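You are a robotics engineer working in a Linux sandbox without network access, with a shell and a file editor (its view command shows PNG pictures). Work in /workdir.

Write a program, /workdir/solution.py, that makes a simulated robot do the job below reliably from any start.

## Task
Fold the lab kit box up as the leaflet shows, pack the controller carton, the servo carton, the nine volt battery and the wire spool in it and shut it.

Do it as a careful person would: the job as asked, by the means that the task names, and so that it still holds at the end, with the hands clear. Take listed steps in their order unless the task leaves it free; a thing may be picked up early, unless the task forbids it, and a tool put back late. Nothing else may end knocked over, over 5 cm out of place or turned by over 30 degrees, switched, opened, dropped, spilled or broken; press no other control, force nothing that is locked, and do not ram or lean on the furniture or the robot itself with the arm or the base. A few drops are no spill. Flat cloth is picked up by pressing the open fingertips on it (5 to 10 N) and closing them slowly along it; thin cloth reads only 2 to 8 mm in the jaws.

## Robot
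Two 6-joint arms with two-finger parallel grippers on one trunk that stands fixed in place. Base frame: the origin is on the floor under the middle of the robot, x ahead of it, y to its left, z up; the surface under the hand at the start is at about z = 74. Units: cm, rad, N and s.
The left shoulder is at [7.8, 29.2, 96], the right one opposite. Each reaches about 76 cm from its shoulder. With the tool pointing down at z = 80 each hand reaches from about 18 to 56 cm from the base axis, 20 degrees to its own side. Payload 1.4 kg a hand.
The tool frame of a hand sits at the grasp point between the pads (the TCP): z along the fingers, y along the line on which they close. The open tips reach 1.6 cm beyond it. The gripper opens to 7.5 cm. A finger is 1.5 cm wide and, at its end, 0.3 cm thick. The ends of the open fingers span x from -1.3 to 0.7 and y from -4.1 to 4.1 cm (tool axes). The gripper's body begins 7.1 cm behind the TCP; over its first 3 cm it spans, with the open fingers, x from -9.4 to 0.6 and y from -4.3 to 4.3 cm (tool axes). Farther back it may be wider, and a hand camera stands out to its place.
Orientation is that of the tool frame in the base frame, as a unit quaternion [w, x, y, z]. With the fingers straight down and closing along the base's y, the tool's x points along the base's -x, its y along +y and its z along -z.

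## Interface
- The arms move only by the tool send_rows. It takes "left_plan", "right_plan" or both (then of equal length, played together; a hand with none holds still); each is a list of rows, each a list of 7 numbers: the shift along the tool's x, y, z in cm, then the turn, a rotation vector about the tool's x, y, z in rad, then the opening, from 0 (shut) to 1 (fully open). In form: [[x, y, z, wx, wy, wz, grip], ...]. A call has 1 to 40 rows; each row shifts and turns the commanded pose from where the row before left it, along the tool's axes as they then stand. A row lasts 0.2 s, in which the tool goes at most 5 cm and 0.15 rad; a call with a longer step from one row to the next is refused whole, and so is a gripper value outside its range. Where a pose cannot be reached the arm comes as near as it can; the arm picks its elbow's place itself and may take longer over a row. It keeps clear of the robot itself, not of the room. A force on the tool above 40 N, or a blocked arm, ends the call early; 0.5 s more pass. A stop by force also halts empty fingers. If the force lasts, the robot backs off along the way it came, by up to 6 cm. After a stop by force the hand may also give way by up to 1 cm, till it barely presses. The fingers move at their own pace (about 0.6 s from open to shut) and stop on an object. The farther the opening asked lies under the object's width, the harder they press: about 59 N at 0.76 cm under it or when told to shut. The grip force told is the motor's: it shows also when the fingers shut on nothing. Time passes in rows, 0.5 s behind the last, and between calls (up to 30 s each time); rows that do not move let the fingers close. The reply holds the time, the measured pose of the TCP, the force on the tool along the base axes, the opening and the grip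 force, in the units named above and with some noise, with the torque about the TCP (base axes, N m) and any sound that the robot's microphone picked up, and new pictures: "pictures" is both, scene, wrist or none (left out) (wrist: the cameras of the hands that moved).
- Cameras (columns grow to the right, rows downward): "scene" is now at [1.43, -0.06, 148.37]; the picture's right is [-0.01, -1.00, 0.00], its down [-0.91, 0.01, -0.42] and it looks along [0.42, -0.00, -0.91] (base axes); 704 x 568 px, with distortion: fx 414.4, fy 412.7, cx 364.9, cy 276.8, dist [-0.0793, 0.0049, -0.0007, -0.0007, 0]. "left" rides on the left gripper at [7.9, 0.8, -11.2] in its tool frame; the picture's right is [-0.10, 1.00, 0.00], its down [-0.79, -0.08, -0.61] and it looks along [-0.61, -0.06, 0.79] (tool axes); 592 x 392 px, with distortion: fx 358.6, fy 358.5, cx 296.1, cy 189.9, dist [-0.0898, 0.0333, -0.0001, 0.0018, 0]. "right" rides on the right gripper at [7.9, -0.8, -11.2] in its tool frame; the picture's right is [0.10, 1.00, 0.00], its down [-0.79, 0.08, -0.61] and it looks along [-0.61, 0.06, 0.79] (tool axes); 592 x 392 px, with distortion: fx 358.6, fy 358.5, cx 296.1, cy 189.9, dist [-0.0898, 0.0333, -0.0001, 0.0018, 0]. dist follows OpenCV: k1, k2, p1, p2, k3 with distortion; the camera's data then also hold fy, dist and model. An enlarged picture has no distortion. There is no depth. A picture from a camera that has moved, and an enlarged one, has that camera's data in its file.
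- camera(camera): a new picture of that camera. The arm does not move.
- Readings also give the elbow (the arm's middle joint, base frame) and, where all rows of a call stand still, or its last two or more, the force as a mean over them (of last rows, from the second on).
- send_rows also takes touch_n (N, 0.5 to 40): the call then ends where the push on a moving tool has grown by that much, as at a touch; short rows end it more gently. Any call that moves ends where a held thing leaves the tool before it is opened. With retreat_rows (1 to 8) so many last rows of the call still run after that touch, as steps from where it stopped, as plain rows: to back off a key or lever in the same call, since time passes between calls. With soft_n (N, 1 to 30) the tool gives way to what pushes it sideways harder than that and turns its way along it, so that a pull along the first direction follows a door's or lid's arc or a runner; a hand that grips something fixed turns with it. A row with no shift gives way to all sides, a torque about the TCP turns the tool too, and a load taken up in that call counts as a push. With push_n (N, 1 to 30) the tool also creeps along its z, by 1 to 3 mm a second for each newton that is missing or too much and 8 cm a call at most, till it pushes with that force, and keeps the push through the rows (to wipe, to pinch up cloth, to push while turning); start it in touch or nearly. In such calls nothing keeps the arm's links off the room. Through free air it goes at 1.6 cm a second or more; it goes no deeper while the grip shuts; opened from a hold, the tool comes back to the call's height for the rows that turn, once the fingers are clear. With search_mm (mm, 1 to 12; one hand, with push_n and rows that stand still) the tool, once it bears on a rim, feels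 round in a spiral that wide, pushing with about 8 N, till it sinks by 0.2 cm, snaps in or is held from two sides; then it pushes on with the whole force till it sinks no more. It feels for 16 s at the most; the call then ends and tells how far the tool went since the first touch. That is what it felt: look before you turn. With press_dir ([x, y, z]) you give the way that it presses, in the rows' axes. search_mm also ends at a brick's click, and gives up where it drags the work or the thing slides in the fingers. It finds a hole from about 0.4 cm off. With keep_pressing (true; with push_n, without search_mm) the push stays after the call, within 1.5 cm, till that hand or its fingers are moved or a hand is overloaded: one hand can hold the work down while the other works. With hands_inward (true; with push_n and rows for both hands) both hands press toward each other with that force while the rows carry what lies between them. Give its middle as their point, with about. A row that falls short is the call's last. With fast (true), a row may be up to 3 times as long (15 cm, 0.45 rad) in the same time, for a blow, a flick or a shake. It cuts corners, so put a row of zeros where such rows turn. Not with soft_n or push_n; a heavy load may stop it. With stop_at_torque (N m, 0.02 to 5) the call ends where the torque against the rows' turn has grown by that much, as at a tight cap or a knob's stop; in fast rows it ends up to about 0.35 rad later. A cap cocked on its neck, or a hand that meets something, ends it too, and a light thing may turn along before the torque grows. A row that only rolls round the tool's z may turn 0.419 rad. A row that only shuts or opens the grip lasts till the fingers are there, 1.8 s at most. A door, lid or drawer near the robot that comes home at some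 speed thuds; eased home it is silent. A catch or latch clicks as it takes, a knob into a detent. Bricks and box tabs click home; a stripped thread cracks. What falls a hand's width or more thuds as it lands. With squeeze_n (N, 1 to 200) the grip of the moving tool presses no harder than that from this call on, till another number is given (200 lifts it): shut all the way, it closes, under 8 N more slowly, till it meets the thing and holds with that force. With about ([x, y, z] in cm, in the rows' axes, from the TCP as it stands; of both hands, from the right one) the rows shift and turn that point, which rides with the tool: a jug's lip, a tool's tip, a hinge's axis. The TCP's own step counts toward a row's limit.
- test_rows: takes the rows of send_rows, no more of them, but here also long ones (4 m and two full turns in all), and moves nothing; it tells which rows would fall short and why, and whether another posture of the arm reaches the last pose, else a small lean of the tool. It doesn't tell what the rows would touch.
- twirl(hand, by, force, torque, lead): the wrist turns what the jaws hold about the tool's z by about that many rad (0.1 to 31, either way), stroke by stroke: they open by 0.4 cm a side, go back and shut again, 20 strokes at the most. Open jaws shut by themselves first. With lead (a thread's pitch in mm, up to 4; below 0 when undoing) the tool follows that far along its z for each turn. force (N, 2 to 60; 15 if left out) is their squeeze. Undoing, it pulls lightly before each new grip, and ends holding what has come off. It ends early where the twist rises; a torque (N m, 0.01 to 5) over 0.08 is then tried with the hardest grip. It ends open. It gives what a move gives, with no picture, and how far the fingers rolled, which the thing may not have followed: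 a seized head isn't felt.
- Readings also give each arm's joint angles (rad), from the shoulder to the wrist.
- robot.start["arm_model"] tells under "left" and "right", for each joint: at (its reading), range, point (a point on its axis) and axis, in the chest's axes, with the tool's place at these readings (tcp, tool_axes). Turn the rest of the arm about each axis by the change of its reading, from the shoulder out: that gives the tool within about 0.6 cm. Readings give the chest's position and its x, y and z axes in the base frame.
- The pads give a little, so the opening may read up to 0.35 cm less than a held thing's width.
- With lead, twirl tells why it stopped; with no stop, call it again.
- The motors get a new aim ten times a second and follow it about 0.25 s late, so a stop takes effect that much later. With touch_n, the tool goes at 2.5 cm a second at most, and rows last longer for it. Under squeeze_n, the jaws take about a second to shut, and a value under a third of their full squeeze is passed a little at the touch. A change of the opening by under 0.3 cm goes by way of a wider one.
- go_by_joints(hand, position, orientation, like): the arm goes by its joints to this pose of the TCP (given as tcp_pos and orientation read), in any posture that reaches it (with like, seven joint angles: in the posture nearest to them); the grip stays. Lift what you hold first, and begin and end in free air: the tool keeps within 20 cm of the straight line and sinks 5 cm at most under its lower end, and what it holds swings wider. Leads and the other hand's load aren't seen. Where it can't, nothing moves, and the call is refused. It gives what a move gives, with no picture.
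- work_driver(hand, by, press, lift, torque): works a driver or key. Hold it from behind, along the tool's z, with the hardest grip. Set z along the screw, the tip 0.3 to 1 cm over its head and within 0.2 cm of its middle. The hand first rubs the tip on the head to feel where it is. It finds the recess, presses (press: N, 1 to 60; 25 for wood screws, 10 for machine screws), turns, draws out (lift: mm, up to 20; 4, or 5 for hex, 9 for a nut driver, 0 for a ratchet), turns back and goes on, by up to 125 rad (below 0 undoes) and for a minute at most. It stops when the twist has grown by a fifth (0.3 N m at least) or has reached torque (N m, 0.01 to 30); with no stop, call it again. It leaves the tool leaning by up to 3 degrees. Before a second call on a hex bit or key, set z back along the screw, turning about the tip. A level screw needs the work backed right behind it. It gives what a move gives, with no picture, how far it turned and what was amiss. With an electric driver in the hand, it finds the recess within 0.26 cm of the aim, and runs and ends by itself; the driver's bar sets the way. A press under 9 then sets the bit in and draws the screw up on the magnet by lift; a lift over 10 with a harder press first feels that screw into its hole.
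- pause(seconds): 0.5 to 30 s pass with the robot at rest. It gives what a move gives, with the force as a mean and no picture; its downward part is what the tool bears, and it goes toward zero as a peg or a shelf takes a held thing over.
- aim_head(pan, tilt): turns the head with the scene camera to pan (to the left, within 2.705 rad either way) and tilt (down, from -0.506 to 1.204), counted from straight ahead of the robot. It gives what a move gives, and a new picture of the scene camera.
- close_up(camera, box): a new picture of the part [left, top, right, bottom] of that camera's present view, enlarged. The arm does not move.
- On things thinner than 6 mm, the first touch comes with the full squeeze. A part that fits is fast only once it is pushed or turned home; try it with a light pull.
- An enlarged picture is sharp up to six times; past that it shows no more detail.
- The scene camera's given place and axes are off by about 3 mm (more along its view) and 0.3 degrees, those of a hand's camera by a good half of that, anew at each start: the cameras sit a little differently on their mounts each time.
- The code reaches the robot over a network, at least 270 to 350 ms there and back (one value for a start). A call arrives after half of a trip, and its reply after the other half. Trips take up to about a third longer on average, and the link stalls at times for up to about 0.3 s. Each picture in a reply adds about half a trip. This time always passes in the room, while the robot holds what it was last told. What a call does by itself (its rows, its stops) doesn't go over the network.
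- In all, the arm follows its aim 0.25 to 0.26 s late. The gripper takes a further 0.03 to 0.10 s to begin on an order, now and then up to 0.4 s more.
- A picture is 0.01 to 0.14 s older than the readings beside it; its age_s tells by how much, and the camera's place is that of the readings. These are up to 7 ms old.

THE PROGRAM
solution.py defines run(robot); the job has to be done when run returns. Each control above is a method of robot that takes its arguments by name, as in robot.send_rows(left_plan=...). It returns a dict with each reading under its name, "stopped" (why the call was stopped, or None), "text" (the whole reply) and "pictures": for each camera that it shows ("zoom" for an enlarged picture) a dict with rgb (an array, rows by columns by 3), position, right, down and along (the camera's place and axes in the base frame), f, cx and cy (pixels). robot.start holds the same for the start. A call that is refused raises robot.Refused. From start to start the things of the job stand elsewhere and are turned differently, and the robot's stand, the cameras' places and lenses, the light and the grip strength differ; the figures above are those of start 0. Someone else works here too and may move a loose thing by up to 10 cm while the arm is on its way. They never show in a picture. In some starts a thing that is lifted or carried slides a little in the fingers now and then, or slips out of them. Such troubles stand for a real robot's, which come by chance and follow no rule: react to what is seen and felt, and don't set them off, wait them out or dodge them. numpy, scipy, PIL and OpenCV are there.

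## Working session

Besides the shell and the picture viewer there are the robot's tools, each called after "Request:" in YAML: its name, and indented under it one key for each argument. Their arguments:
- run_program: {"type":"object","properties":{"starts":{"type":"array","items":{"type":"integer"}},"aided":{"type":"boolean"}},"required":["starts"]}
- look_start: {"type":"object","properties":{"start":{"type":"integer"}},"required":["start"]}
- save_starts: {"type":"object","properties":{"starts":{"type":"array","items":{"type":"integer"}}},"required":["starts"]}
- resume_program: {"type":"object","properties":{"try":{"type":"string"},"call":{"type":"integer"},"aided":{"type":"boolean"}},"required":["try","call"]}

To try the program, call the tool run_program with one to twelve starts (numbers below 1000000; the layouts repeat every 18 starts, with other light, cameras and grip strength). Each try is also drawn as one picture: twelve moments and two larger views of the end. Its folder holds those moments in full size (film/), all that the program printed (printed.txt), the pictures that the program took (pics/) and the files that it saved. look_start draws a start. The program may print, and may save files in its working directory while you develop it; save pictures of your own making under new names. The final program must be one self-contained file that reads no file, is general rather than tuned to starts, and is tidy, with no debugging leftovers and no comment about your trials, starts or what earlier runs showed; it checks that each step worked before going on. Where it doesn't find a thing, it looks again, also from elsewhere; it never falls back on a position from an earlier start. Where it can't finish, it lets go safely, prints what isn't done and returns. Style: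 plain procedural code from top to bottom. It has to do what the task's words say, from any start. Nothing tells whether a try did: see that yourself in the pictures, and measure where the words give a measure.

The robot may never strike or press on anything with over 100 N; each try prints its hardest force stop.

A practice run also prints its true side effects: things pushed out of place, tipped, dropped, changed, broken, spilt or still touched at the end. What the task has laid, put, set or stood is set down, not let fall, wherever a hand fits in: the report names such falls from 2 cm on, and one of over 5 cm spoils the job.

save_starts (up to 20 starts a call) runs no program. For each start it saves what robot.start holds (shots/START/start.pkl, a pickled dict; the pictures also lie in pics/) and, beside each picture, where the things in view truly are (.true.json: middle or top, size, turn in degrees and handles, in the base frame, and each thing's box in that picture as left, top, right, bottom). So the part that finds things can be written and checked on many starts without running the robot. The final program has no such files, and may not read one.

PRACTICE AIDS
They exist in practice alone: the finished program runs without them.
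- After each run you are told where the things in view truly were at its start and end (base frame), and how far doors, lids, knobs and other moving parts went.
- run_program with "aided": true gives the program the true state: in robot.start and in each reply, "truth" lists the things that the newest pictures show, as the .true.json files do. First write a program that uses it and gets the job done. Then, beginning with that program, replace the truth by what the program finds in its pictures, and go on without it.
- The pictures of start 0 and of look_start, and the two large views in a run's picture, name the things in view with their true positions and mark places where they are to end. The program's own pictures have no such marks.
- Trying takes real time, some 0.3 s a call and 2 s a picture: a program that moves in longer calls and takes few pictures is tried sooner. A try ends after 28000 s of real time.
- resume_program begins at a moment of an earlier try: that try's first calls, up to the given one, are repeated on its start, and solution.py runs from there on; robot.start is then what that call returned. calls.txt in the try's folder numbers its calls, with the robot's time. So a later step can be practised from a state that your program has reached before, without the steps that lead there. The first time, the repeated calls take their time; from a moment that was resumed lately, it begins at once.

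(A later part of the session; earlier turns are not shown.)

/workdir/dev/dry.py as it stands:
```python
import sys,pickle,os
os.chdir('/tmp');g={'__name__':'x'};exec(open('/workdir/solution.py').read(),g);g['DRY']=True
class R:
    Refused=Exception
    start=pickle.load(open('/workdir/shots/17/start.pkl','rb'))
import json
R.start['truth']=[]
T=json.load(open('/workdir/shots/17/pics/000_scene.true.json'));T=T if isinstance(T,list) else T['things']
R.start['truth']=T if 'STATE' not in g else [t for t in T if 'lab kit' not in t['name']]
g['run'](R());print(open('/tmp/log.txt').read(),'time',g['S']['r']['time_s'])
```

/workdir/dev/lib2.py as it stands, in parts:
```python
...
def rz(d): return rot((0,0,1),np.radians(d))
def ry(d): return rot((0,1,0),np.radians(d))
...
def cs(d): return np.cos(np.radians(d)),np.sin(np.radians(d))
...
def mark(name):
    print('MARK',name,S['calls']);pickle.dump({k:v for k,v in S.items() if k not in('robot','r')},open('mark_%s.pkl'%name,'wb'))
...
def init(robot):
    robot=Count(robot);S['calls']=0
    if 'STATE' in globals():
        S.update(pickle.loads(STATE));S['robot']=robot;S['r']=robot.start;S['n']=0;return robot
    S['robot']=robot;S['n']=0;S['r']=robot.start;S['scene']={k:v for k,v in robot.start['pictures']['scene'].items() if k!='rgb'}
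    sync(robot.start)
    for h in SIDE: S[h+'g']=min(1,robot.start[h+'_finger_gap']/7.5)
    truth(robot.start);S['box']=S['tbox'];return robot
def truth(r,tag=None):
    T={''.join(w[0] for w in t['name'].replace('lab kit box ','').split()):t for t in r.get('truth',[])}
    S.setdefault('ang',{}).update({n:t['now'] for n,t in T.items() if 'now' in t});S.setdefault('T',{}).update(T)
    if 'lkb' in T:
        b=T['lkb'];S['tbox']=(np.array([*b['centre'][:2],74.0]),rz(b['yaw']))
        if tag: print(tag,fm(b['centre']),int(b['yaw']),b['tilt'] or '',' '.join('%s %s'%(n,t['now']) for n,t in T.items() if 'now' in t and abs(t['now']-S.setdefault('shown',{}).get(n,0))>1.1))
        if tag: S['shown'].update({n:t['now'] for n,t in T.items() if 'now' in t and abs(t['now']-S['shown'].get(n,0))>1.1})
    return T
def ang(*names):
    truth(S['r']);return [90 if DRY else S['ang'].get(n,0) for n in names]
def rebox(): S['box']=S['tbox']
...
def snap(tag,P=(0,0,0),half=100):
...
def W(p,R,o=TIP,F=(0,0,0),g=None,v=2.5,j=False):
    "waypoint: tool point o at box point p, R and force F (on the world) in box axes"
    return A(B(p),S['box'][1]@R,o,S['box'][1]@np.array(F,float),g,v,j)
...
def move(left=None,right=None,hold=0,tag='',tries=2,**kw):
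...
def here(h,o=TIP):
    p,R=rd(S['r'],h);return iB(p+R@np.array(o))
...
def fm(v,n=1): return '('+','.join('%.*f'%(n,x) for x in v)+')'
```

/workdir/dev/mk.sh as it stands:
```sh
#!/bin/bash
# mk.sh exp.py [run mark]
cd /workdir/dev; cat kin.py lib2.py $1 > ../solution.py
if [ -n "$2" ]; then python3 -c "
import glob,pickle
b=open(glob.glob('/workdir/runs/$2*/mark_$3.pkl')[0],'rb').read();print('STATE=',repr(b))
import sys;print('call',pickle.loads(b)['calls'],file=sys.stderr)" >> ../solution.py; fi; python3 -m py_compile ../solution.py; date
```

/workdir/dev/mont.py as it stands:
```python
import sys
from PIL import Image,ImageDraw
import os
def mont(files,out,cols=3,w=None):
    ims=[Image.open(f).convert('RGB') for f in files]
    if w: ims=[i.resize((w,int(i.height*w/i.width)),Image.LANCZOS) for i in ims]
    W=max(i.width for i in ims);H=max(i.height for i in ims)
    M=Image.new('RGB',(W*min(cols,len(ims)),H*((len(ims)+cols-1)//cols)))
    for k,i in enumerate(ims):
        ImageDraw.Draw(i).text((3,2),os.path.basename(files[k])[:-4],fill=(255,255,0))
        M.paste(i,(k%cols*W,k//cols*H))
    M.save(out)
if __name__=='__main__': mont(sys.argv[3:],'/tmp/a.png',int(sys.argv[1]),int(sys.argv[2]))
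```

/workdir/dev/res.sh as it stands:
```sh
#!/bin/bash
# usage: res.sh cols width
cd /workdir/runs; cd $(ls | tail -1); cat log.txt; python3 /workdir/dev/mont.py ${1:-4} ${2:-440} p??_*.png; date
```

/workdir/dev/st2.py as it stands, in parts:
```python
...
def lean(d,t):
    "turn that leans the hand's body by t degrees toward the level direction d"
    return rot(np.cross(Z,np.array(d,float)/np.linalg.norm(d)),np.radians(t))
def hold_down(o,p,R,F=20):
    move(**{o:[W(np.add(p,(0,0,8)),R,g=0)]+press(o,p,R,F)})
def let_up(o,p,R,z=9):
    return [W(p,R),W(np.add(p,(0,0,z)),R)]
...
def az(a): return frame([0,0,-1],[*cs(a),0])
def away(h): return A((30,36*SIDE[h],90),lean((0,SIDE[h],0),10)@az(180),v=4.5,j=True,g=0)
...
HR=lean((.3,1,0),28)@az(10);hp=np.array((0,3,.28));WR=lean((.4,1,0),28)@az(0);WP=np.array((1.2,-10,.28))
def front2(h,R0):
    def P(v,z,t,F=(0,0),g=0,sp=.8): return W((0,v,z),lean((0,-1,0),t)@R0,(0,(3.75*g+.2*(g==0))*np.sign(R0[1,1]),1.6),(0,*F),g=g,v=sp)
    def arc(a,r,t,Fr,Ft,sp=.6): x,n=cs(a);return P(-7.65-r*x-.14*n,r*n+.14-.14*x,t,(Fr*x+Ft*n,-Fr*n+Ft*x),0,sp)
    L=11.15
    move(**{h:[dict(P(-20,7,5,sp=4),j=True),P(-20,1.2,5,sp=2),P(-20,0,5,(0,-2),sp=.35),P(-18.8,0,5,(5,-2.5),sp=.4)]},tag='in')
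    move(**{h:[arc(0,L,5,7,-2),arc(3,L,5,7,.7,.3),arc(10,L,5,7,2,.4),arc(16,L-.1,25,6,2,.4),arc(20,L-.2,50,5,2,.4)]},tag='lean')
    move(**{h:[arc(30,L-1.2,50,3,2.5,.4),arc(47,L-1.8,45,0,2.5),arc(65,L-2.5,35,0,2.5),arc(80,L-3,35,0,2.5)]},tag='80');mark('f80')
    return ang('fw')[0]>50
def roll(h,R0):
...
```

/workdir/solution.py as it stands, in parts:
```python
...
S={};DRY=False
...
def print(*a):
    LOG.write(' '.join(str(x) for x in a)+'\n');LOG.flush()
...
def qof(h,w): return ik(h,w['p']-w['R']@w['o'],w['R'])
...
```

View /tmp/a.png

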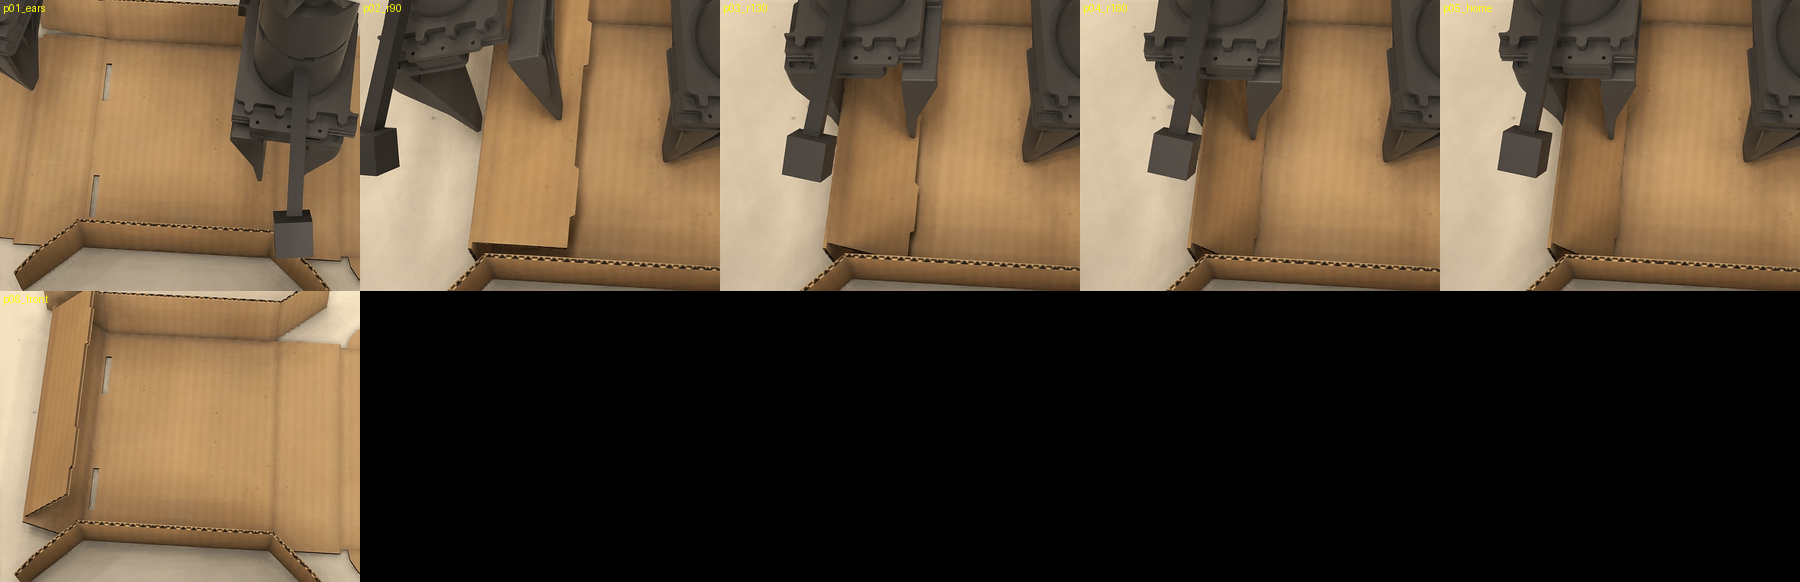

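```bash
cd /workdir/dev; cat st2.py - > e18.py <<'EOF'
def ear(h,s,e,flip,a0,a1,wait=20):
    c=np.array([9.65*s,7.31*e,0]);tag='lr'[s>0]+'fb'[e>0]+'e';M=lambda a:ry(1*s)@rz(s*e*a)
    R=az(90*e*flip);a2=min(88,a1-20)
    def P(a,g,dz=0,v=1): return W(c+M(a)@(0,3.7*e,2.4)+dz*Z,M(a)@R,g=g,v=v)
    move(**{h:[dict(P(a0,.5,6,4),j=True),P(a0,.5,v=1.5),P(a0,.25),P(a0,.25),P(a0,0)]},hold=3,tag=tag+' in')
    move(**{h:[P(a,0) for a in np.linspace(a0,a1,int((a1-a0)/14)+2)[1:]]},hold=wait,tag=tag)
    move(**{h:[P(a,0) for a in np.linspace(a1,a2,6)[1:]]+[P(a2,.35)]*3+[P(a2,.35,6,2)]},tag=tag+' rel')
def run(robot):
    robot=init(robot);truth(robot.start)
    Rh=lean((.3,1,0),22)@az(20);ph=np.array((0,10.5,.28));hold_down('right',ph,Rh,15)
    ear('left',-1,-1,1,-42,145);ear('left',1,-1,1,-42,55,8);ear('left',1,-1,-1,25,145)
    move(right=let_up('right',ph,Rh));rebox()
    HL=lean((.3,-1,0),22)@az(-20);hl=np.array((0,-11,.28));move(right=away('right'),left=W(hl+9*Z,HL,g=0,j=True));hold_down('left',hl,HL,15)
    ear('right',-1,1,1,-42,145);ear('right',1,1,1,-42,55,8);ear('right',1,1,-1,25,145)
    move(left=let_up('left',hl,HL));rebox();snap('ears',half=75);mark('ears')
    move(left=away('left'),right=W(hp+9*Z,HR,g=0,j=True));hold_down('right',hp,HR,20)
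    if not front2('left',az(0)) or not roll('left',az(0)): return
    move(right=let_up('right',hp,HR));rebox();move(right=away('right'),left=away('left'));snap('front',half=75);mark('front')
EOF
./mk.sh e18.py 034 turned; python3 dry.py
```

```text
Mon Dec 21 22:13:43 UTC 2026
MARK ears 55
MARK f80 55
MARK front 55
 time 165.19999999999993call 55
```

Request:
resume_program:
  try: "034_start17"
  call: 55
  aided: true

```text
start 17: the program ran to its end; ended at 367 s after 48 calls; force stops 0; side effects: none; picture: runs/035_start17/film.png
truly, at the start (base frame, cm): lab kit box middle [42.3, 5.2, 74.1], turned -85.0 degrees; controller carton middle [34.1, 37.4, 75.0], turned 147.0 degrees; lab kit box inside top [42.5, 5.3, 74.3], turned -85.0 degrees; servo carton middle [45.9, 29.2, 75.0], turned 92.0 degrees; nine volt battery middle [34.3, -15.4, 74.8], turned 24.0 degrees; wire spool middle [43.7, -24.8, 75.0], turned -83.0 degrees; lab kit box right front ear middle [33.2, -7.9, 74.1], turned to -0.0 degrees (shut 90.0, open 0.0); lab kit box right side middle [43.4, -7.0, 74.1], turned to 0.0 degrees (shut 90.0, open 0.0); lab kit box front wall middle [32.0, 4.3, 74.1], turned to -0.0 degrees (shut 90.0, open 0.0); lab kit box wall top middle [29.0, 4.0, 74.1], turned to -0.0 degrees (shut 90.0, open 0.0); lab kit box inner wall middle [26.1, 3.8, 74.1], turned to -0.0 degrees (shut 90.0, open 0.0); lab kit box right back ear middle [53.6, -6.1, 74.1], turned to 0.0 degrees (shut 90.0, open 0.0); lab kit box left front ear middle [31.0, 16.6, 74.1], turned to -0.0 degrees (shut 90.0, open 0.0); lab kit box back wall middle [52.6, 6.2, 74.1], turned to -0.0 degrees (shut 90.0, open 0.0); lab kit box left side middle [41.2,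 17.5, 74.1], turned to 0.0 degrees (shut 90.0, open 0.0); lab kit box right lid wing middle [63.7, -4.1, 74.1], turned to 0.0 degrees (shut 90.0, open 0.0)
truly, at the end (base frame, cm): lab kit box middle [36.7, 4.4, 74.1], turned 178.0 degrees; controller carton middle [34.1, 37.4, 75.0], turned 147.0 degrees; lab kit box inside top [36.7, 4.2, 74.3], turned 178.0 degrees; servo carton middle [45.9, 29.2, 75.0], turned 92.0 degrees; nine volt battery middle [28.0, -43.2, 74.8], turned 0.0 degrees; wire spool middle [38.3, -43.1, 75.0], turned -179.0 degrees; lab kit box lid flap middle [35.9, -25.1, 74.2], turned to 0.0 degrees (shut 90.0, open 0.0); lab kit box wall top middle [37.0, 15.2, 78.6], turned to 55.3 degrees (shut 90.0, open 0.0); lab kit box inner wall middle [36.9, 12.6, 79.5], turned to 60.5 degrees (shut 90.0, open 0.0); lab kit box front wall middle [37.0, 13.7, 76.2], turned to 51.3 degrees (shut 90.0, open 0.0); lab kit box right front ear middle [30.1, 12.1, 76.9], turned to 86.2 degrees (shut 90.0, open 0.0); lab kit box right lid wing middle [24.9, -15.8, 74.2], turned to 0.0 degrees (shut 90.0, open 0.0); lab kit box lid middle [36.2, -15.7, 74.2], turned to -0.3 degrees (shut 90.0, open 0.0); lab kit box left lid wing middle [47.4, -16.4, 74.2], turned to 0.0 degrees (shut 90.0, open 0.0); lab kit box right side middle [27.0, 4.6, 76.8], turned to 88.6 degrees (shut 90.0, open 0.0); lab kit box back wall middle [36.4, -5.9, 74.2], turned to 0.2 degrees (shut 90.0, open 0.0)
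truly, parts that move: lab kit box right front ear turns from 90 (shut) to 0 (open) degrees: -0 at the start, -76.6 to 144.1 on the way, 86.2 at the end; lab kit box right side turns from 90 (shut) to 0 (open) degrees: 0 at the start, 0 to 160.4 on the way, 88.6 at the end; lab kit box front wall turns from 90 (shut) to 0 (open) degrees: -0 at the start, -0.1 to 90.6 on the way, 51.3 at the end; lab kit box wall top turns from 90 (shut) to 0 (open) degrees: -0 at the start, -0 to 97.3 on the way, 55.3 at the end; lab kit box inner wall turns from 90 (shut) to 0 (open) degrees: -0 at the start, -0 to 110.6 on the way, 60.5 at the end; lab kit box right back ear turns from 90 (shut) to 0 (open) degrees: 0 at the start, -76.5 to 146.2 on the way, 84 at the end; lab kit box left front ear turns from 90 (shut) to 0 (open) degrees: -0 at the start, -75.8 to 137 on the way, 86.2 at the end; lab kit box back wall turns from 90 (shut) to 0 (open) degrees: -0 at the start, -0.4 to 0.4 on the way, 0.2 at the end
```

```bash
/workdir/dev/res.sh 3 560
```

```text
lfe in l (-12.4,-10.3,2.4) e(-0.2,-0.2,0.0) F(0,0,2) g0.2 | (37.1,4.2,74.1) -180  ls 88.5
lfe l (-7.2,-4.6,2.6) e(0.4,-0.4,0.2) F(-2,1,1) g0.2 | (37.0,4.3,74.1) -179  lfe 137.0 ls 86.8
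lfe rel l (-5.9,-7.4,8.3) e(0.1,0.1,-0.1) F(0,0,-2) g2.6 | (37.0,4.3,74.1) -179  lfe 79.4
rfe in l (12.4,-10.1,2.3) e(0.2,-0.1,-0.1) F(0,-1,2) g0.2 | (37.0,4.3,74.2) -179  rs 89.8
rfe l (6.8,-9.5,2.4) e(0.1,-0.1,-0.1) F(-2,1,-1) g0.2 | (37.0,4.3,74.2) -179  rfe 54.4
rfe rel l (7.5,-10.4,8.6) e(-0.0,-0.0,0.1) F(-0,1,-2) g2.6 | (37.0,4.3,74.2) -179  rfe 17.8
rfe in l (8.3,-10.7,2.3) e(0.1,-0.1,-0.1) F(0,0,3) g0.2 | (37.0,4.3,74.1) -179  rfe 24.6
rfe l (7.7,-4.4,2.4) e(0.1,-0.1,-0.0) F(-1,2,-2) g0.2 | (37.0,4.3,74.2) -179  rfe 144.1
rfe rel l (5.9,-7.5,8.5) e(-0.1,-0.0,0.0) F(1,0,-1) g2.6 | (37.0,4.3,74.1) -179  rfe 82.9
lbe in r (-12.2,10.0,2.3) e(-0.1,-0.1,-0.0) F(-2,-1,2) g0.2 | (37.0,4.3,74.1) -179  ls 88.2
lbe r (-6.4,5.3,2.7) e(1.1,1.0,0.2) F(-3,-1,2) g0.3 | (36.4,4.3,74.1) 177  lbe 130.5 ls 84.2
lbe rel r (-6.0,7.4,8.2) e(0.0,-0.0,-0.2) F(2,0,-2) g2.6 | (36.4,4.3,74.2) 177  lbe 75.4 ls 82.6
rbe in r (12.5,9.6,2.3) e(0.3,-0.5,-0.1) F(-0,-0,2) g0.2 | (36.6,4.3,74.2) 178  rbe -38.5 rs 91.2
rbe r (7.5,9.0,2.3) e(0.9,-0.4,-0.2) F(0,-3,-0) g0.2 | (36.6,4.3,74.2) 178  rbe 57.4 rs 89.4
rbe rel r (7.7,10.2,8.4) e(0.1,-0.2,-0.0) F(-1,-2,-2) g2.6 | (36.6,4.3,74.2) 178  rbe 20.9
rbe in r (8.5,11.0,2.3) e(0.3,0.4,-0.1) F(1,1,2) g0.2 | (36.7,4.3,74.1) 178  rbe 27.8
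rbe r (7.7,3.6,2.6) e(0.1,-0.7,0.2) F(2,1,2) g0.2 | (36.7,4.3,74.1) 178  rbe 146.2
rbe rel r (6.0,7.5,8.5) e(0.0,0.0,0.0) F(3,3,-2) g2.6 | (36.7,4.3,74.1) 178  rbe 84.1
  [1 ears] t=316 (36.7,4.3,74.2) 178  
MARK ears 81
in l (-0.2,-18.5,-0.1) e(-0.2,0.3,-0.1) F(5,-8,4) g0.0 | (36.7,4.3,74.1) 178  
lean l (0.0,-17.8,3.9) e(0.0,0.2,0.1) F(4,-2,2) g0.0 | (36.7,4.3,74.1) 178  iw 8.1 wt 9.0 fw 12.4
80 l (-0.2,-8.6,8.5) e(-0.2,0.6,0.4) F(-1,-2,-0) g0.0 | (36.7,4.3,74.1) 178  iw 5.8 wt 17.3 fw 74.8 lfe 86.6 rfe 87.9 rs 86.9
MARK f80 86
open l (-0.4,-8.5,8.3) e(-0.4,0.5,0.4) F(0,-1,3) g6.0 | (36.7,4.3,74.1) 178  iw 3.6 wt 14.1 fw 81.3 lfe 87.9
r45 l (-0.1,-4.3,8.2) e(-0.1,-0.0,-0.4) F(-0,-4,4) g6.0 | (36.7,4.3,74.1) 178  wt 38.3 iw 12.9 fw 90.6 lfe 93.8 rfe 90.7
r90 l (-0.1,-3.3,5.0) e(-0.1,-0.4,-0.6) F(3,-3,4) g5.5 | (36.7,4.3,74.1) 178  wt 84.4 lfe 95.2 rfe 92.7 rs 88.7 ls 88.6
  [2 r90] t=343 (36.7,4.3,74.1) 178  
r110 l (-0.1,-3.2,3.8) e(-0.1,0.0,-0.2) F(2,-1,4) g4.9 | (36.7,4.3,74.1) 178  iw 14.6 wt 97.3 fw 88.6 lfe 89.5 rfe 89.5 rs 90.0 ls 90.0
r130 l (-0.1,-3.7,2.8) e(-0.1,0.2,0.1) F(4,-4,5) g4.0 | (36.7,4.3,74.1) 178  iw 31.7
  [3 r130] t=348 (36.7,4.3,74.1) 178  
   >> r160 stopped in row 3 (left hand): the held thing left the tool; the commanded pose is now the measured one
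r160 l (-0.1,-5.5,1.8) e(-0.1,0.2,0.4) F(-3,-2,8) g2.3 | (36.7,4.4,74.1) 178  iw 62.4
  [4 r160] t=353 (36.7,4.4,74.1) 178  
home l (-0.1,-7.0,1.8) e(-0.1,0.1,0.6) F(-2,-4,3) g0.9 | (36.7,4.4,74.1) 178  iw 110.6 fw 90.0 wt 69.5 rs 88.3 ls 88.3
  [5 home] t=357 (36.7,4.4,74.1) 178  
free l (0.1,-5.9,7.9) e(0.1,0.1,-0.1) F(1,0,-2) g2.6 | (36.7,4.4,74.1) 178  iw 60.5 wt 55.3 fw 51.3 rfe 86.2 lfe 86.2
  [6 front] t=367 (36.7,4.4,74.1) 178  
MARK front 103
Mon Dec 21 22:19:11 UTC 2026
```

View /tmp/a.png

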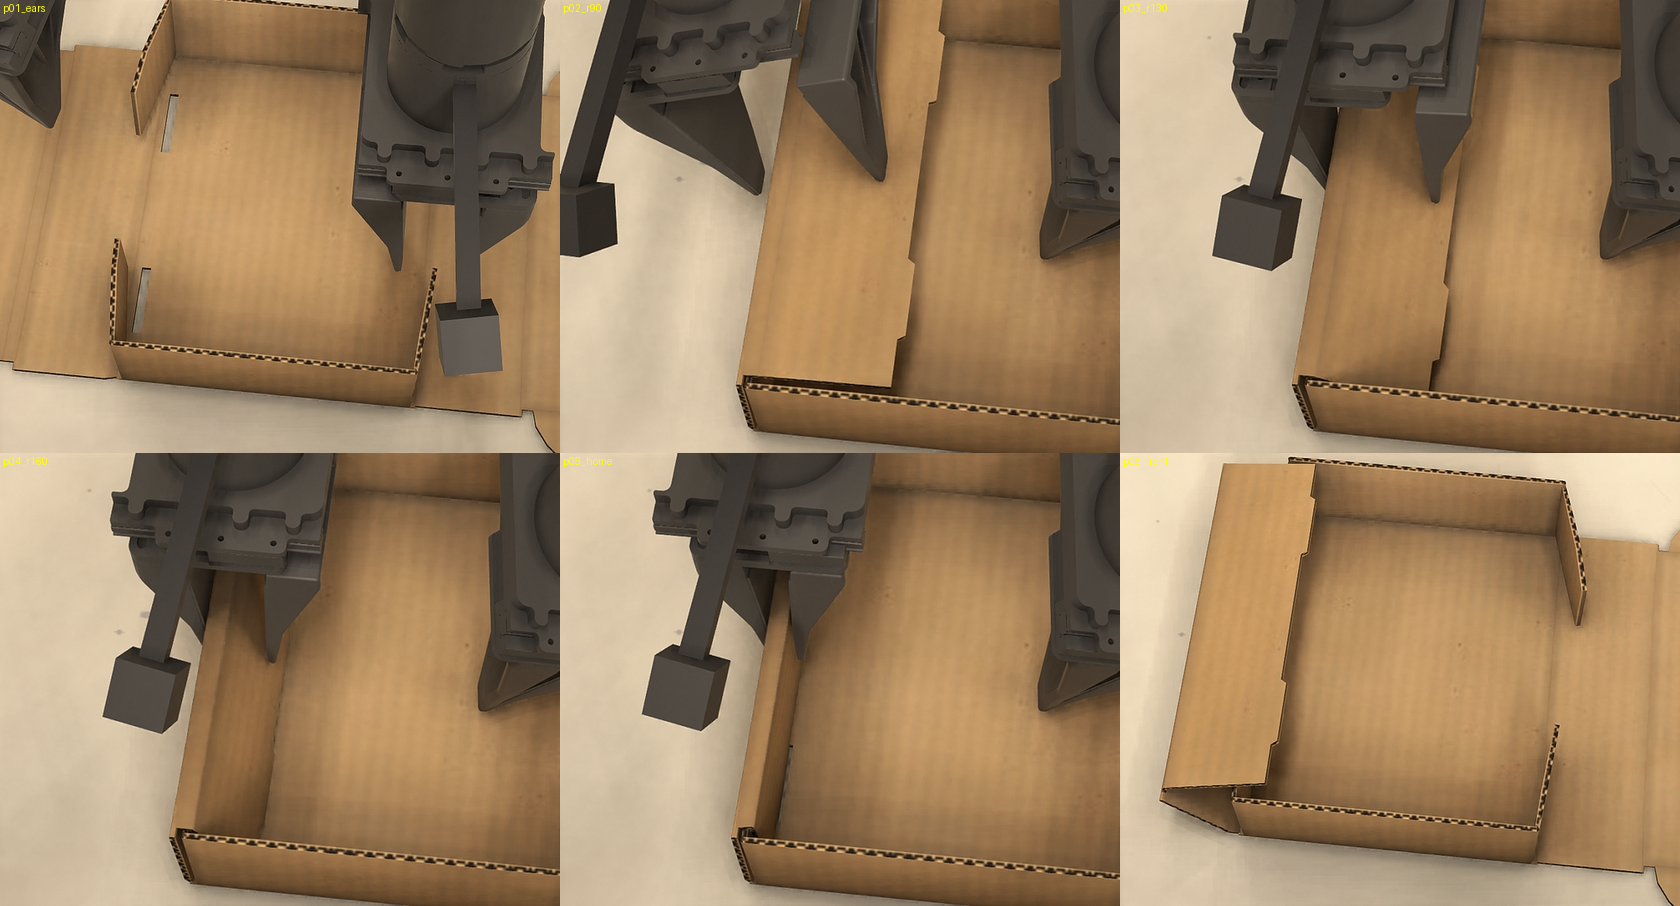

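```bash
cd /workdir/dev; cat kin.py; cat ../runs/035_start17/calls.txt | sed -n 55,105p | cut -c1-200; python3 - <<'EOF'
exec(open('/workdir/solution.py').read())
S['box']=(np.array([37,4.3,74.]),rz(-179))
for h,s,e in (('left',-1,-1),('right',-1,1)):
  c=np.array([9.65*s,7.31*e,0]);M=lambda a:ry(1*s)@rz(s*e*a);R=az(90*e)
  for a in (-42,0,45,90,120,145):
    w=W(c+M(a)@(0,3.7*e,2.4),M(a)@R);print(h,a,*qof(h,w))
import sys;sys.stdout.write(open('log.txt').read())
EOF
```

```text
import numpy as np
from scipy.spatial.transform import Rotation as Rot
SIDE={'left':1,'right':-1}
LIM=np.array([[-2.58,3.02],[-1.536,2.06],[0.035,3.054],[-1.536,1.536],[0.035,3.107],[-2.06,2.06]])
def rot(axis,a):
    x,y,z=axis;c,s=np.cos(a),np.sin(a);C=1-c
    return np.array([[c+x*x*C,x*y*C-z*s,x*z*C+y*s],[x*y*C+z*s,c+y*y*C,y*z*C-x*s],[x*z*C-y*s,y*z*C+x*s,c+z*z*C]])
def fk(h,q):
    "points base, shoulder, elbow, j4, wrist, tcp; tool axes; joint axes"
    s=SIDE[h];b=np.array([6,30.*s,96]);R=rot((0,0,-s),q[0]);n=R[:,1].copy()
    sh=b+R@[2,0,0];R=R@rot((0,1,0),q[1]);el=sh+R@[0,0,26.4]
    R=R@rot((0,1,0),q[2]-np.pi/2);j4=el+R@[24.5,0,6]
    R=R@rot((0,1,0),q[3]-np.pi/2);w=j4+R@[0,0,-7.4];a5=s*R[:,0]
    R=R@rot((s,0,0),q[4]-np.pi/2);a6=s*R[:,2];R=R@rot((0,0,s),q[5])
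    R=R@np.diag([-1.,1,-1])
    return np.array([b,sh,el,j4,w,w+R@[4.4,0,16.63]]),R,np.array([[0,0,-s],n,n,n,a5,a6])
def ik(h,p,R):
    "joint angles and margin to the nearest joint limit (rad)"
    s=SIDE[h];w=p-R@[4.4,0,16.63]-[6,30.*s,96]
    yaw=np.arctan2(w[1],w[0]);M=rot((0,0,1),-yaw)@R@np.diag([-1.,1,-1])
    pitch=np.arctan2(M[0,2],M[2,2]);b=np.arcsin(np.clip(-M[1,2],-1,1));roll=np.arctan2(M[1,0],M[1,1])
    r=np.hypot(w[0],w[1])-2+7.4*np.sin(pitch);z=w[2]+7.4*np.cos(pitch)
    d=np.hypot(r,z);L=np.hypot(24.5,6)
    c=(d*d-26.4**2-L*L)/(2*26.4*L);bend=np.arccos(np.clip(c,-1,1))
    q2=np.arctan2(r,z)-np.arctan2(L*np.sin(bend),26.4+L*np.cos(bend))
    q3=bend-np.arctan2(24.5,6)+np.pi/2
    q=np.array([-s*yaw,q2,q3,pitch-q2-q3+np.pi*1.5-np.pi/2,np.pi/2+s*b,s*roll])
    m=min((q-LIM[:,0]).min(),(LIM[:,1]-q).min(),bend-0.25)
    return q,(m if abs(c)<1 else -0.25-(abs(c)-1))
55 184.3 s send_rows
56 190.0 s send_rows
57 194.9 s send_rows
58 203.8 s send_rows
59 206.2 s send_rows
60 210.5 s send_rows
61 216.0 s send_rows
62 221.4 s send_rows
63 224.7 s send_rows
64 233.7 s send_rows
65 242.2 s send_rows
66 246.5 s send_rows
67 248.9 s send_rows
68 251.6 s send_rows
69 254.7 s send_rows
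70 262.1 s send_rows
71 271.0 s send_rows
72 273.5 s send_rows
73 277.8 s send_rows
74 282.9 s send_rows
75 288.2 s send_rows
76 291.6 s send_rows
77 300.5 s send_rows
78 309.0 s send_rows
79 313.3 s send_rows
80 315.9 s send_rows
81 316.3 s close_up
82 319.0 s send_rows
83 322.5 s send_rows
84 326.3 s send_rows
85 330.0 s send_rows
86 334.9 s send_rows
87 337.6 s send_rows
88 340.7 s send_rows
89 342.9 s send_rows
90 343.3 s close_up
91 345.4 s send_rows
92 347.6 s send_rows
93 347.9 s close_up
94 350.1 s send_rows
95 352.0 s send_rows
96 353.4 s send_rows
97 353.8 s close_up
98 357.3 s send_rows
99 357.7 s close_up
100 361.0 s send_rows
101 363.7 s send_rows
102 366.8 s send_rows
103 367.1 s close_up
left -42 [ 0.43  0.86  1.41  0.89  1.56 -1.85] 0.20777021913565275
left 0 [ 0.43  0.88  1.37  0.91  1.56 -1.12] 0.6309615222455642
left 45 [ 0.42  0.89  1.35  0.92  1.56 -0.34] 0.6188773550469553
left 90 [0.41 0.89 1.35 0.92 1.56 0.43] 0.6196712156071129
left 120 [0.41 0.89 1.36 0.91 1.56 0.95] 0.6274687182835348
left 145 [0.4  0.87 1.38 0.9  1.56 1.38] 0.6367323881554885
right -42 [ 0.6   1.06  1.03  1.07  1.56 -1.72] 0.3363199174833569
right 0 [ 0.6   1.09  0.98  1.09  1.56 -0.99] 0.44249215618782944
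right 45 [ 0.59  1.1   0.94  1.11  1.56 -0.22] 0.42635343800437653
right 90 [0.58 1.1  0.95 1.1  1.56 0.56] 0.4312732961160939
right 120 [0.57 1.08 0.98 1.09 1.56 1.08] 0.445137403995175
right 145 [0.57 1.07 1.01 1.08 1.56 1.51] 0.4598184444027531
```

```bash
cd /workdir/dev; cat st2.py - > e19.py <<'EOF'
def roll(h,R0):
    def P(v,z,t,F=(0,0),g=0,sp=.6): return W((0,v,z),lean((0,-1,0),t)@R0,(0,3.75*g*np.sign(R0[1,1]),1.6),(0,*F),g=g,v=sp)
    def a2(a,t,F,r=4.4,gap=None):
        x,n=cs(a);v=-7.65+.67*a/180+r*n+.15*x;z=5.45+r*x+.15*n
        return P(v,z,t,F,min(.85,(v+7.9)/cs(t)[0]/7.5 if gap is None else gap/7.5))
    move(**{h:[P(-9,7.9,35,(2,0),g) for g in (0,.1,.2,.3,.4,.5,.6,.7,.8)]},tag='open')
    move(**{h:[a2(0,35,(2,0),3.6,gap=6),a2(10,35,(4,-.5),4.1,gap=6),a2(45,35,(4.5,-4),gap=6),a2(70,30,(2.5,-5),gap=6),a2(90,25,(1,-5.5))]},tag='r90')
    move(**{h:[a2(100,20,(1,-5.5)),a2(110,15,(1,-5.5)),a2(120,10,(1.5,-5.5)),a2(130,5,(2,-5))]},tag='r130')
    move(**{h:[a2(140,0,(2,-5)),a2(150,0,(2,-4)),a2(160,0,(2,-3))]},tag='r160')
    move(**{h:[a2(170,0,(2,-2)),a2(180,0,(2,-2)),P(-6.85,1.5,0,(1,-2),.11)]},hold=3,tag='pinch');mark('pinch')
    for F in (6,10,15): move(**{h:P(-6.85,1.3,0,(0,-F),.11)},hold=3,tag='F%d'%F)
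    snap('home',(0,-5,0),60)
    move(**{h:[P(-6.85,1.5,0,g=.11)]+[P(-6,1.5,0,g=.35)]*3+[P(-6,8,0,g=.35,sp=2)]},tag='free');return True
def run(robot):
    robot=init(robot);truth(robot.start)
    roll('left',az(0))
    move(right=let_up('right',hp,HR));rebox();move(right=away('right'),left=away('left'));snap('front',half=75);mark('front')
EOF
./mk.sh e19.py 035 f80; python3 dry.py
```

```text
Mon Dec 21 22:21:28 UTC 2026
MARK pinch 86
MARK front 86
 time 27.7call 86
```

Request:
resume_program:
  try: "035_start17"
  call: 86
  aided: true

```text
start 17: the program ran to its end; ended at 362 s after 13 calls; force stops 0; side effects: none; picture: runs/036_start17/film.png
truly, at the start (base frame, cm): lab kit box middle [42.3, 5.2, 74.1], turned -85.0 degrees; controller carton middle [34.1, 37.4, 75.0], turned 147.0 degrees; lab kit box inside top [42.5, 5.3, 74.3], turned -85.0 degrees; servo carton middle [45.9, 29.2, 75.0], turned 92.0 degrees; nine volt battery middle [34.3, -15.4, 74.8], turned 24.0 degrees; wire spool middle [43.7, -24.8, 75.0], turned -83.0 degrees; lab kit box right front ear middle [33.2, -7.9, 74.1], turned to -0.0 degrees (shut 90.0, open 0.0); lab kit box right side middle [43.4, -7.0, 74.1], turned to 0.0 degrees (shut 90.0, open 0.0); lab kit box front wall middle [32.0, 4.3, 74.1], turned to -0.0 degrees (shut 90.0, open 0.0); lab kit box wall top middle [29.0, 4.0, 74.1], turned to -0.0 degrees (shut 90.0, open 0.0); lab kit box inner wall middle [26.1, 3.8, 74.1], turned to -0.0 degrees (shut 90.0, open 0.0); lab kit box right back ear middle [53.6, -6.1, 74.1], turned to 0.0 degrees (shut 90.0, open 0.0); lab kit box left front ear middle [31.0, 16.6, 74.1], turned to -0.0 degrees (shut 90.0, open 0.0); lab kit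 box back wall middle [52.6, 6.2, 74.1], turned to -0.0 degrees (shut 90.0, open 0.0); lab kit box left side middle [41.2, 17.5, 74.1], turned to 0.0 degrees (shut 90.0, open 0.0); lab kit box right lid wing middle [63.7, -4.1, 74.1], turned to 0.0 degrees (shut 90.0, open 0.0)
truly, at the end (base frame, cm): lab kit box middle [36.8, 4.4, 74.1], turned 179.0 degrees; controller carton middle [34.1, 37.4, 75.0], turned 147.0 degrees; lab kit box inside top [36.8, 4.2, 74.3], turned 179.0 degrees; servo carton middle [45.9, 29.2, 75.0], turned 92.0 degrees; nine volt battery middle [28.0, -43.2, 74.8], turned 0.0 degrees; wire spool middle [38.3, -43.1, 75.0], turned -179.0 degrees; lab kit box lid flap middle [36.4, -25.1, 74.2], turned to 0.0 degrees (shut 90.0, open 0.0); lab kit box inner wall middle [37.0, 20.6, 74.2], turned to 0.3 degrees (shut 90.0, open 0.0); lab kit box wall top middle [37.0, 17.7, 74.2], turned to 0.1 degrees (shut 90.0, open 0.0); lab kit box right lid wing middle [25.3, -15.9, 74.2], turned to 0.0 degrees (shut 90.0, open 0.0); lab kit box lid middle [36.5, -15.7, 74.1], turned to 0.0 degrees (shut 90.0, open 0.0); lab kit box right front ear middle [30.1, 12.2, 76.8], turned to 82.8 degrees (shut 90.0, open 0.0); lab kit box front wall middle [36.9, 14.7, 74.2], turned to 0.1 degrees (shut 90.0, open 0.0); lab kit box left front ear middle [44.0, 12.6, 77.0], turned to 69.5 degrees (shut 90.0, open 0.0); lab kit box left lid wing middle [47.7, -16.2, 74.2], turned to 0.0 degrees (shut 90.0, open 0.0); lab kit box right side middle [27.1, 4.5, 76.8], turned to 89.1 degrees (shut 90.0, open 0.0)
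truly, parts that move: lab kit box right front ear turns from 90 (shut) to 0 (open) degrees: -0 at the start, -42.3 to 144.2 on the way, 82.8 at the end; lab kit box right side turns from 90 (shut) to 0 (open) degrees: 0 at the start, 0 to 94.1 on the way, 89.1 at the end; lab kit box front wall turns from 90 (shut) to 0 (open) degrees: -0 at the start, -0.1 to 0.2 on the way, 0.1 at the end; lab kit box wall top turns from 90 (shut) to 0 (open) degrees: -0 at the start, -0 to 0.5 on the way, 0.1 at the end; lab kit box inner wall turns from 90 (shut) to 0 (open) degrees: -0 at the start, -0 to 0.3 on the way, 0.3 at the end; lab kit box right back ear turns from 90 (shut) to 0 (open) degrees: 0 at the start, -42.3 to 145.9 on the way, 83.9 at the end; lab kit box left front ear turns from 90 (shut) to 0 (open) degrees: -0 at the start, -41.8 to 136 on the way, 69.5 at the end; lab kit box back wall turns from 90 (shut) to 0 (open) degrees: -0 at the start, -0.4 to 0.5 on the way, 0 at the end
```

```bash
/workdir/dev/res.sh 2 560
```

```text
open l (-0.2,-8.3,8.2) e(-0.2,0.7,0.3) F(-0,1,2) g6.0 | (36.7,4.3,74.1) 179  fw 0.1 wt 0.1 lfe 78.4 iw 0.3 rfe 82.8 rs 89.1 ls 84.4
r90 l (0.4,-3.7,4.0) e(0.4,-0.8,-1.6) F(4,-2,1) g5.5 | (36.7,4.3,74.1) 179  
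r130 l (-0.1,-3.4,1.8) e(-0.1,0.5,-0.9) F(3,-2,1) g4.0 | (36.7,4.3,74.1) 179  
r160 l (-0.4,-4.6,0.7) e(-0.4,1.1,-0.6) F(-2,2,1) g2.2 | (36.7,4.3,74.1) 179  
pinch l (-0.1,-6.3,1.0) e(-0.1,0.6,-0.5) F(-1,1,-1) g0.8 | (36.7,4.3,74.1) 179  
MARK pinch 91
F6 l (-0.4,-6.8,0.3) e(-0.4,0.0,-1.0) F(-0,0,2) g0.8 | (36.7,4.3,74.1) 179  lfe 71.2
F10 l (-0.3,-6.9,0.1) e(-0.3,-0.1,-1.2) F(1,1,6) g0.8 | (36.7,4.3,74.1) 179  lfe 69.5 ls 86.2
F15 l (-0.3,-6.9,0.0) e(-0.3,-0.1,-1.3) F(-1,-0,12) g0.8 | (36.7,4.3,74.1) 179  
  [1 home] t=351 (36.7,4.3,74.1) 179  
free l (-0.2,-5.9,8.0) e(-0.2,0.1,-0.0) F(1,0,-2) g2.7 | (36.7,4.3,74.1) 179  
  [2 front] t=361 (36.8,4.4,74.1) 179  
MARK front 99
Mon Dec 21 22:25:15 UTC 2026
```

View /tmp/a.png

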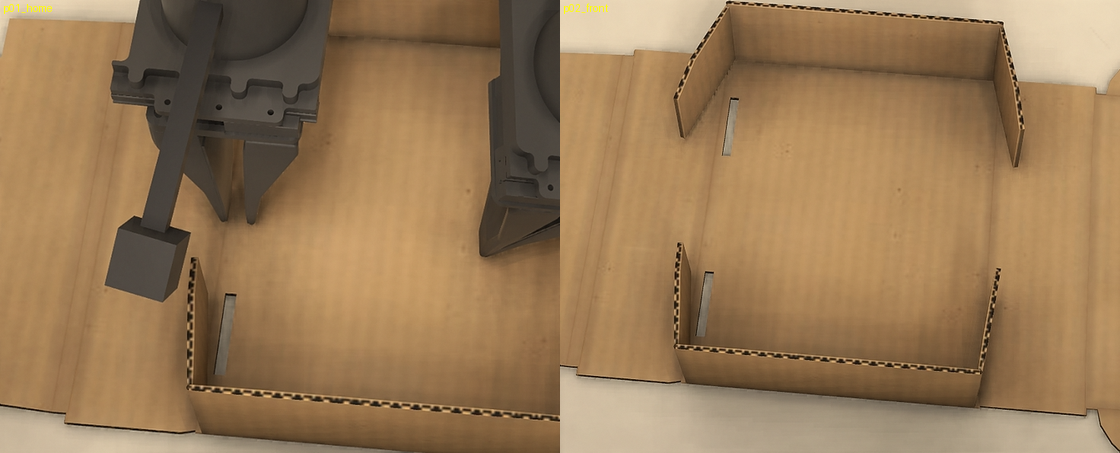

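```bash
cd /workdir/dev; cat st2.py - > e20.py <<'EOF'
def trial(h,face,t,Fp,Fd,top=2.0):
    R0=az(0);sg=np.sign(R0[1,1]);g=.6 if face=='pad' else 0
    o=(0,-3.75*g*sg if face=='pad' else .25*sg,1.6)
    def P(v,z,F=(0,0),sp=.8): return W((0,v,z),lean((0,-1,0),t)@R0,o,(0,*F),g=g,v=sp)
    r=move(**{h:[P(-19.7,1.,sp=2),P(-19.7,1.),P(-19.7,0,(0,-Fd),.4),P(-18.8,0,(Fp*.7,-Fd),.45),P(-18.8,0,(Fp,-Fd))]})
    a=here(h,o);F=S['box'][1].T@r[h+'_wrist_force'] if not DRY else np.zeros(3)
    move(**{h:[P(-18.8,.3,(Fp,.5),.3),P(-18.65,top,(Fp,1.7),.4)]});b=here(h,o);A_=ang('fw','wt','iw')
    print(face,t,Fp,Fd,fm(a),fm(F,0),fm(b),'lift %.1f'%(np.radians(A_)@(11.15,5.8,5.15)),A_,fm(S['tbox'][0]))
    move(**{h:[P(-19.9,1.,sp=1.)]});rebox()
def run(robot):
    robot=init(robot);truth(robot.start);rebox()
    move(left=away('left'),right=W(hp+9*Z,HR,g=0,j=True));hold_down('right',hp,HR,20);rebox()
    move(left=W((0,-20,6),az(0),j=True))
    for face,ts in (('pad',(10,20,35)),('out',(5,12,20))):
        for t in ts:
            for Fp in (3,6,9): trial('left',face,t,Fp,2.5)
EOF
./mk.sh e20.py 034 turned; python3 dry.py | tail -3
```

```text
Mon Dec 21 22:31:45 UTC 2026
out 20 6 2.5 (12.5,-45.2,25.1) (0,0,0) (12.5,-45.2,25.1) lift 34.7 [90, 90, 90] (37.1,4.2,74.0)
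out 20 9 2.5 (12.5,-45.2,25.1) (0,0,0) (12.5,-45.2,25.1) lift 34.7 [90, 90, 90] (37.1,4.2,74.0)
 time 120.09999999999994call 55
```

Request:
resume_program:
  try: "034_start17"
  call: 55
  aided: true

```text
start 17: the program ran to its end; ended at 304 s after 57 calls; force stops 0; side effects: kit box is still touched; picture: runs/037_start17/film.png
truly, at the start (base frame, cm): lab kit box middle [42.3, 5.2, 74.1], turned -85.0 degrees; controller carton middle [34.1, 37.4, 75.0], turned 147.0 degrees; lab kit box inside top [42.5, 5.3, 74.3], turned -85.0 degrees; servo carton middle [45.9, 29.2, 75.0], turned 92.0 degrees; nine volt battery middle [34.3, -15.4, 74.8], turned 24.0 degrees; wire spool middle [43.7, -24.8, 75.0], turned -83.0 degrees; lab kit box right front ear middle [33.2, -7.9, 74.1], turned to -0.0 degrees (shut 90.0, open 0.0); lab kit box right side middle [43.4, -7.0, 74.1], turned to 0.0 degrees (shut 90.0, open 0.0); lab kit box front wall middle [32.0, 4.3, 74.1], turned to -0.0 degrees (shut 90.0, open 0.0); lab kit box wall top middle [29.0, 4.0, 74.1], turned to -0.0 degrees (shut 90.0, open 0.0); lab kit box inner wall middle [26.1, 3.8, 74.1], turned to -0.0 degrees (shut 90.0, open 0.0); lab kit box right back ear middle [53.6, -6.1, 74.1], turned to 0.0 degrees (shut 90.0, open 0.0); lab kit box left front ear middle [31.0, 16.6, 74.1], turned to -0.0 degrees (shut 90.0, open 0.0); lab kit box back wall middle [52.6, 6.2, 74.1], turned to -0.0 degrees (shut 90.0, open 0.0); lab kit box left side middle [41.2, 17.5, 74.1], turned to 0.0 degrees (shut 90.0, open 0.0); lab kit box right lid wing middle [63.7, -4.1, 74.1], turned to 0.0 degrees (shut 90.0, open 0.0)
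truly, at the end (base frame, cm): lab kit box middle [37.1, 4.2, 74.1], turned -180.0 degrees; controller carton middle [34.1, 37.4, 75.0], turned 147.0 degrees; lab kit box inside top [37.1, 4.0, 74.3], turned -180.0 degrees; servo carton middle [45.9, 29.2, 75.0], turned 92.0 degrees; lab kit box inner wall middle [36.9, 20.4, 74.2], turned to 0.8 degrees (shut 90.0, open 0.0); lab kit box back wall middle [37.1, -6.2, 74.1], turned to 0.1 degrees (shut 90.0, open 0.0); lab kit box wall top middle [36.9, 17.5, 74.2], turned to 0.7 degrees (shut 90.0, open 0.0); lab kit box right side middle [27.6, 4.1, 76.8], turned to 94.0 degrees (shut 90.0, open 0.0); lab kit box front wall middle [37.0, 14.5, 74.1], turned to -0.0 degrees (shut 90.0, open 0.0); lab kit box left side middle [46.7, 4.2, 76.8], turned to 90.0 degrees (shut 90.0, open 0.0); lab kit box right back ear middle [25.7, -5.4, 76.9], turned to -42.2 degrees (shut 90.0, open 0.0); lab kit box left back ear middle [48.7, -5.3, 76.8], turned to -41.7 degrees (shut 90.0, open 0.0); lab kit box left front ear middle [48.6, 13.8, 76.8], turned to -41.7 degrees (shut 90.0, open 0.0); lab kit box right front ear middle [25.5, 13.6, 76.9], turned to -42.2 degrees (shut 90.0, open 0.0); lab kit box lid middle [37.2, -16.0, 74.2], turned to -0.1 degrees (shut 90.0, open 0.0); lab kit box right lid wing middle [26.0, -16.4, 74.2], turned to 0.0 degrees (shut 90.0, open 0.0)
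truly, parts that move: lab kit box right front ear turns from 90 (shut) to 0 (open) degrees: -0 at the start, -42.3 to -0 on the way, -42.2 at the end; lab kit box right side turns from 90 (shut) to 0 (open) degrees: 0 at the start, 0 to 94.1 on the way, 94 at the end; lab kit box front wall turns from 90 (shut) to 0 (open) degrees: -0 at the start, -0.1 to 7.7 on the way, -0 at the end; lab kit box wall top turns from 90 (shut) to 0 (open) degrees: -0 at the start, -0.1 to 7.3 on the way, 0.7 at the end; lab kit box inner wall turns from 90 (shut) to 0 (open) degrees: -0 at the start, -0 to 6.8 on the way, 0.8 at the end; lab kit box right back ear turns from 90 (shut) to 0 (open) degrees: 0 at the start, -42.3 to 0 on the way, -42.2 at the end; lab kit box left front ear turns from 90 (shut) to 0 (open) degrees: -0 at the start, -41.8 to -0 on the way, -41.7 at the end; lab kit box back wall turns from 90 (shut) to 0 (open) degrees: -0 at the start, -0 to 0.1 on the way, 0.1 at the end
```

```bash
cd /workdir/runs; cat $(ls | tail -1)/log.txt
```

```text
pad 10 3 2.5 (-0.2,-18.6,-0.1) (5,-4,5) (-0.4,-17.0,2.4) lift 0.2 [-0.0, 1.0, 1.2] (37.0,4.3,74.0)
pad 10 6 2.5 (-0.1,-18.4,-0.1) (4,-8,3) (-0.2,-18.1,2.3) lift 2.5 [7.7, 5.4, 4.8] (37.0,4.3,74.0)
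pad 10 9 2.5 (-0.2,-18.4,-0.0) (5,-10,3) (-0.2,-18.1,2.3) lift 2.4 [6.4, 6.5, 5.9] (37.0,4.2,74.0)
pad 20 3 2.5 (-0.1,-18.7,-0.0) (-1,-3,4) (-0.2,-18.4,2.1) lift 2.2 [7.6, 4.1, 3.5] (37.0,4.2,74.0)
pad 20 6 2.5 (0.0,-18.5,-0.0) (-1,-7,4) (-0.0,-18.2,2.3) lift 2.4 [7.4, 5.5, 4.8] (37.0,4.2,74.0)
pad 20 9 2.5 (-0.1,-18.4,0.0) (1,-12,3) (-0.2,-18.1,2.4) lift 2.4 [6.4, 6.1, 5.6] (37.0,4.2,74.0)
pad 35 3 2.5 (-0.4,-18.7,0.1) (-3,-4,0) (0.1,-17.2,2.8) lift 0.0 [-0.0, 0.1, 0.2] (37.0,4.2,74.0)
pad 35 6 2.5 (-0.2,-18.6,0.1) (-0,-7,3) (0.3,-16.0,3.4) lift 0.0 [-0.0, -0.0, 0.1] (37.0,4.2,74.0)
pad 35 9 2.5 (-0.2,-18.4,0.3) (-2,-11,2) (-0.2,-18.0,2.6) lift 2.3 [4.9, 7.2, 6.8] (37.1,4.2,74.0)
out 5 3 2.5 (-0.3,-18.6,-0.1) (2,-5,4) (-0.2,-18.2,2.3) lift 0.1 [-0.1, 0.8, 0.9] (37.1,4.2,74.0)
out 5 6 2.5 (-0.1,-18.5,-0.1) (3,-7,4) (-0.1,-18.2,2.2) lift 2.4 [7.6, 5.3, 4.7] (37.1,4.2,74.0)
out 5 9 2.5 (-0.1,-18.4,-0.1) (0,-12,2) (-0.2,-18.1,2.3) lift 2.4 [6.3, 6.5, 6.0] (37.1,4.2,74.0)
out 12 3 2.5 (-0.0,-18.6,-0.0) (0,-3,5) (-0.1,-17.2,2.5) lift 0.2 [0.1, 1.1, 1.2] (37.1,4.2,74.0)
out 12 6 2.5 (-0.1,-18.5,-0.0) (-0,-8,5) (-0.2,-18.1,2.3) lift 2.5 [7.6, 5.7, 5.0] (37.1,4.2,74.0)
out 12 9 2.5 (-0.1,-18.4,0.0) (0,-11,5) (-0.1,-14.2,3.3) lift 0.2 [-0.0, 0.8, 1.0] (37.1,4.2,74.0)
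out 20 3 2.5 (-0.1,-18.6,0.0) (-0,-3,2) (-0.3,-17.2,2.8) lift 0.3 [0.8, 0.5, 0.6] (37.1,4.2,74.0)
out 20 6 2.5 (-0.1,-18.5,0.1) (-0,-6,4) (0.1,-15.8,3.1) lift 0.3 [0.4, 1.2, 1.3] (37.1,4.2,74.0)
out 20 9 2.5 (-0.1,-18.4,0.1) (1,-10,4) (-0.2,-18.0,2.6) lift 2.7 [7.0, 7.3, 6.6] (37.1,4.2,74.0)
```

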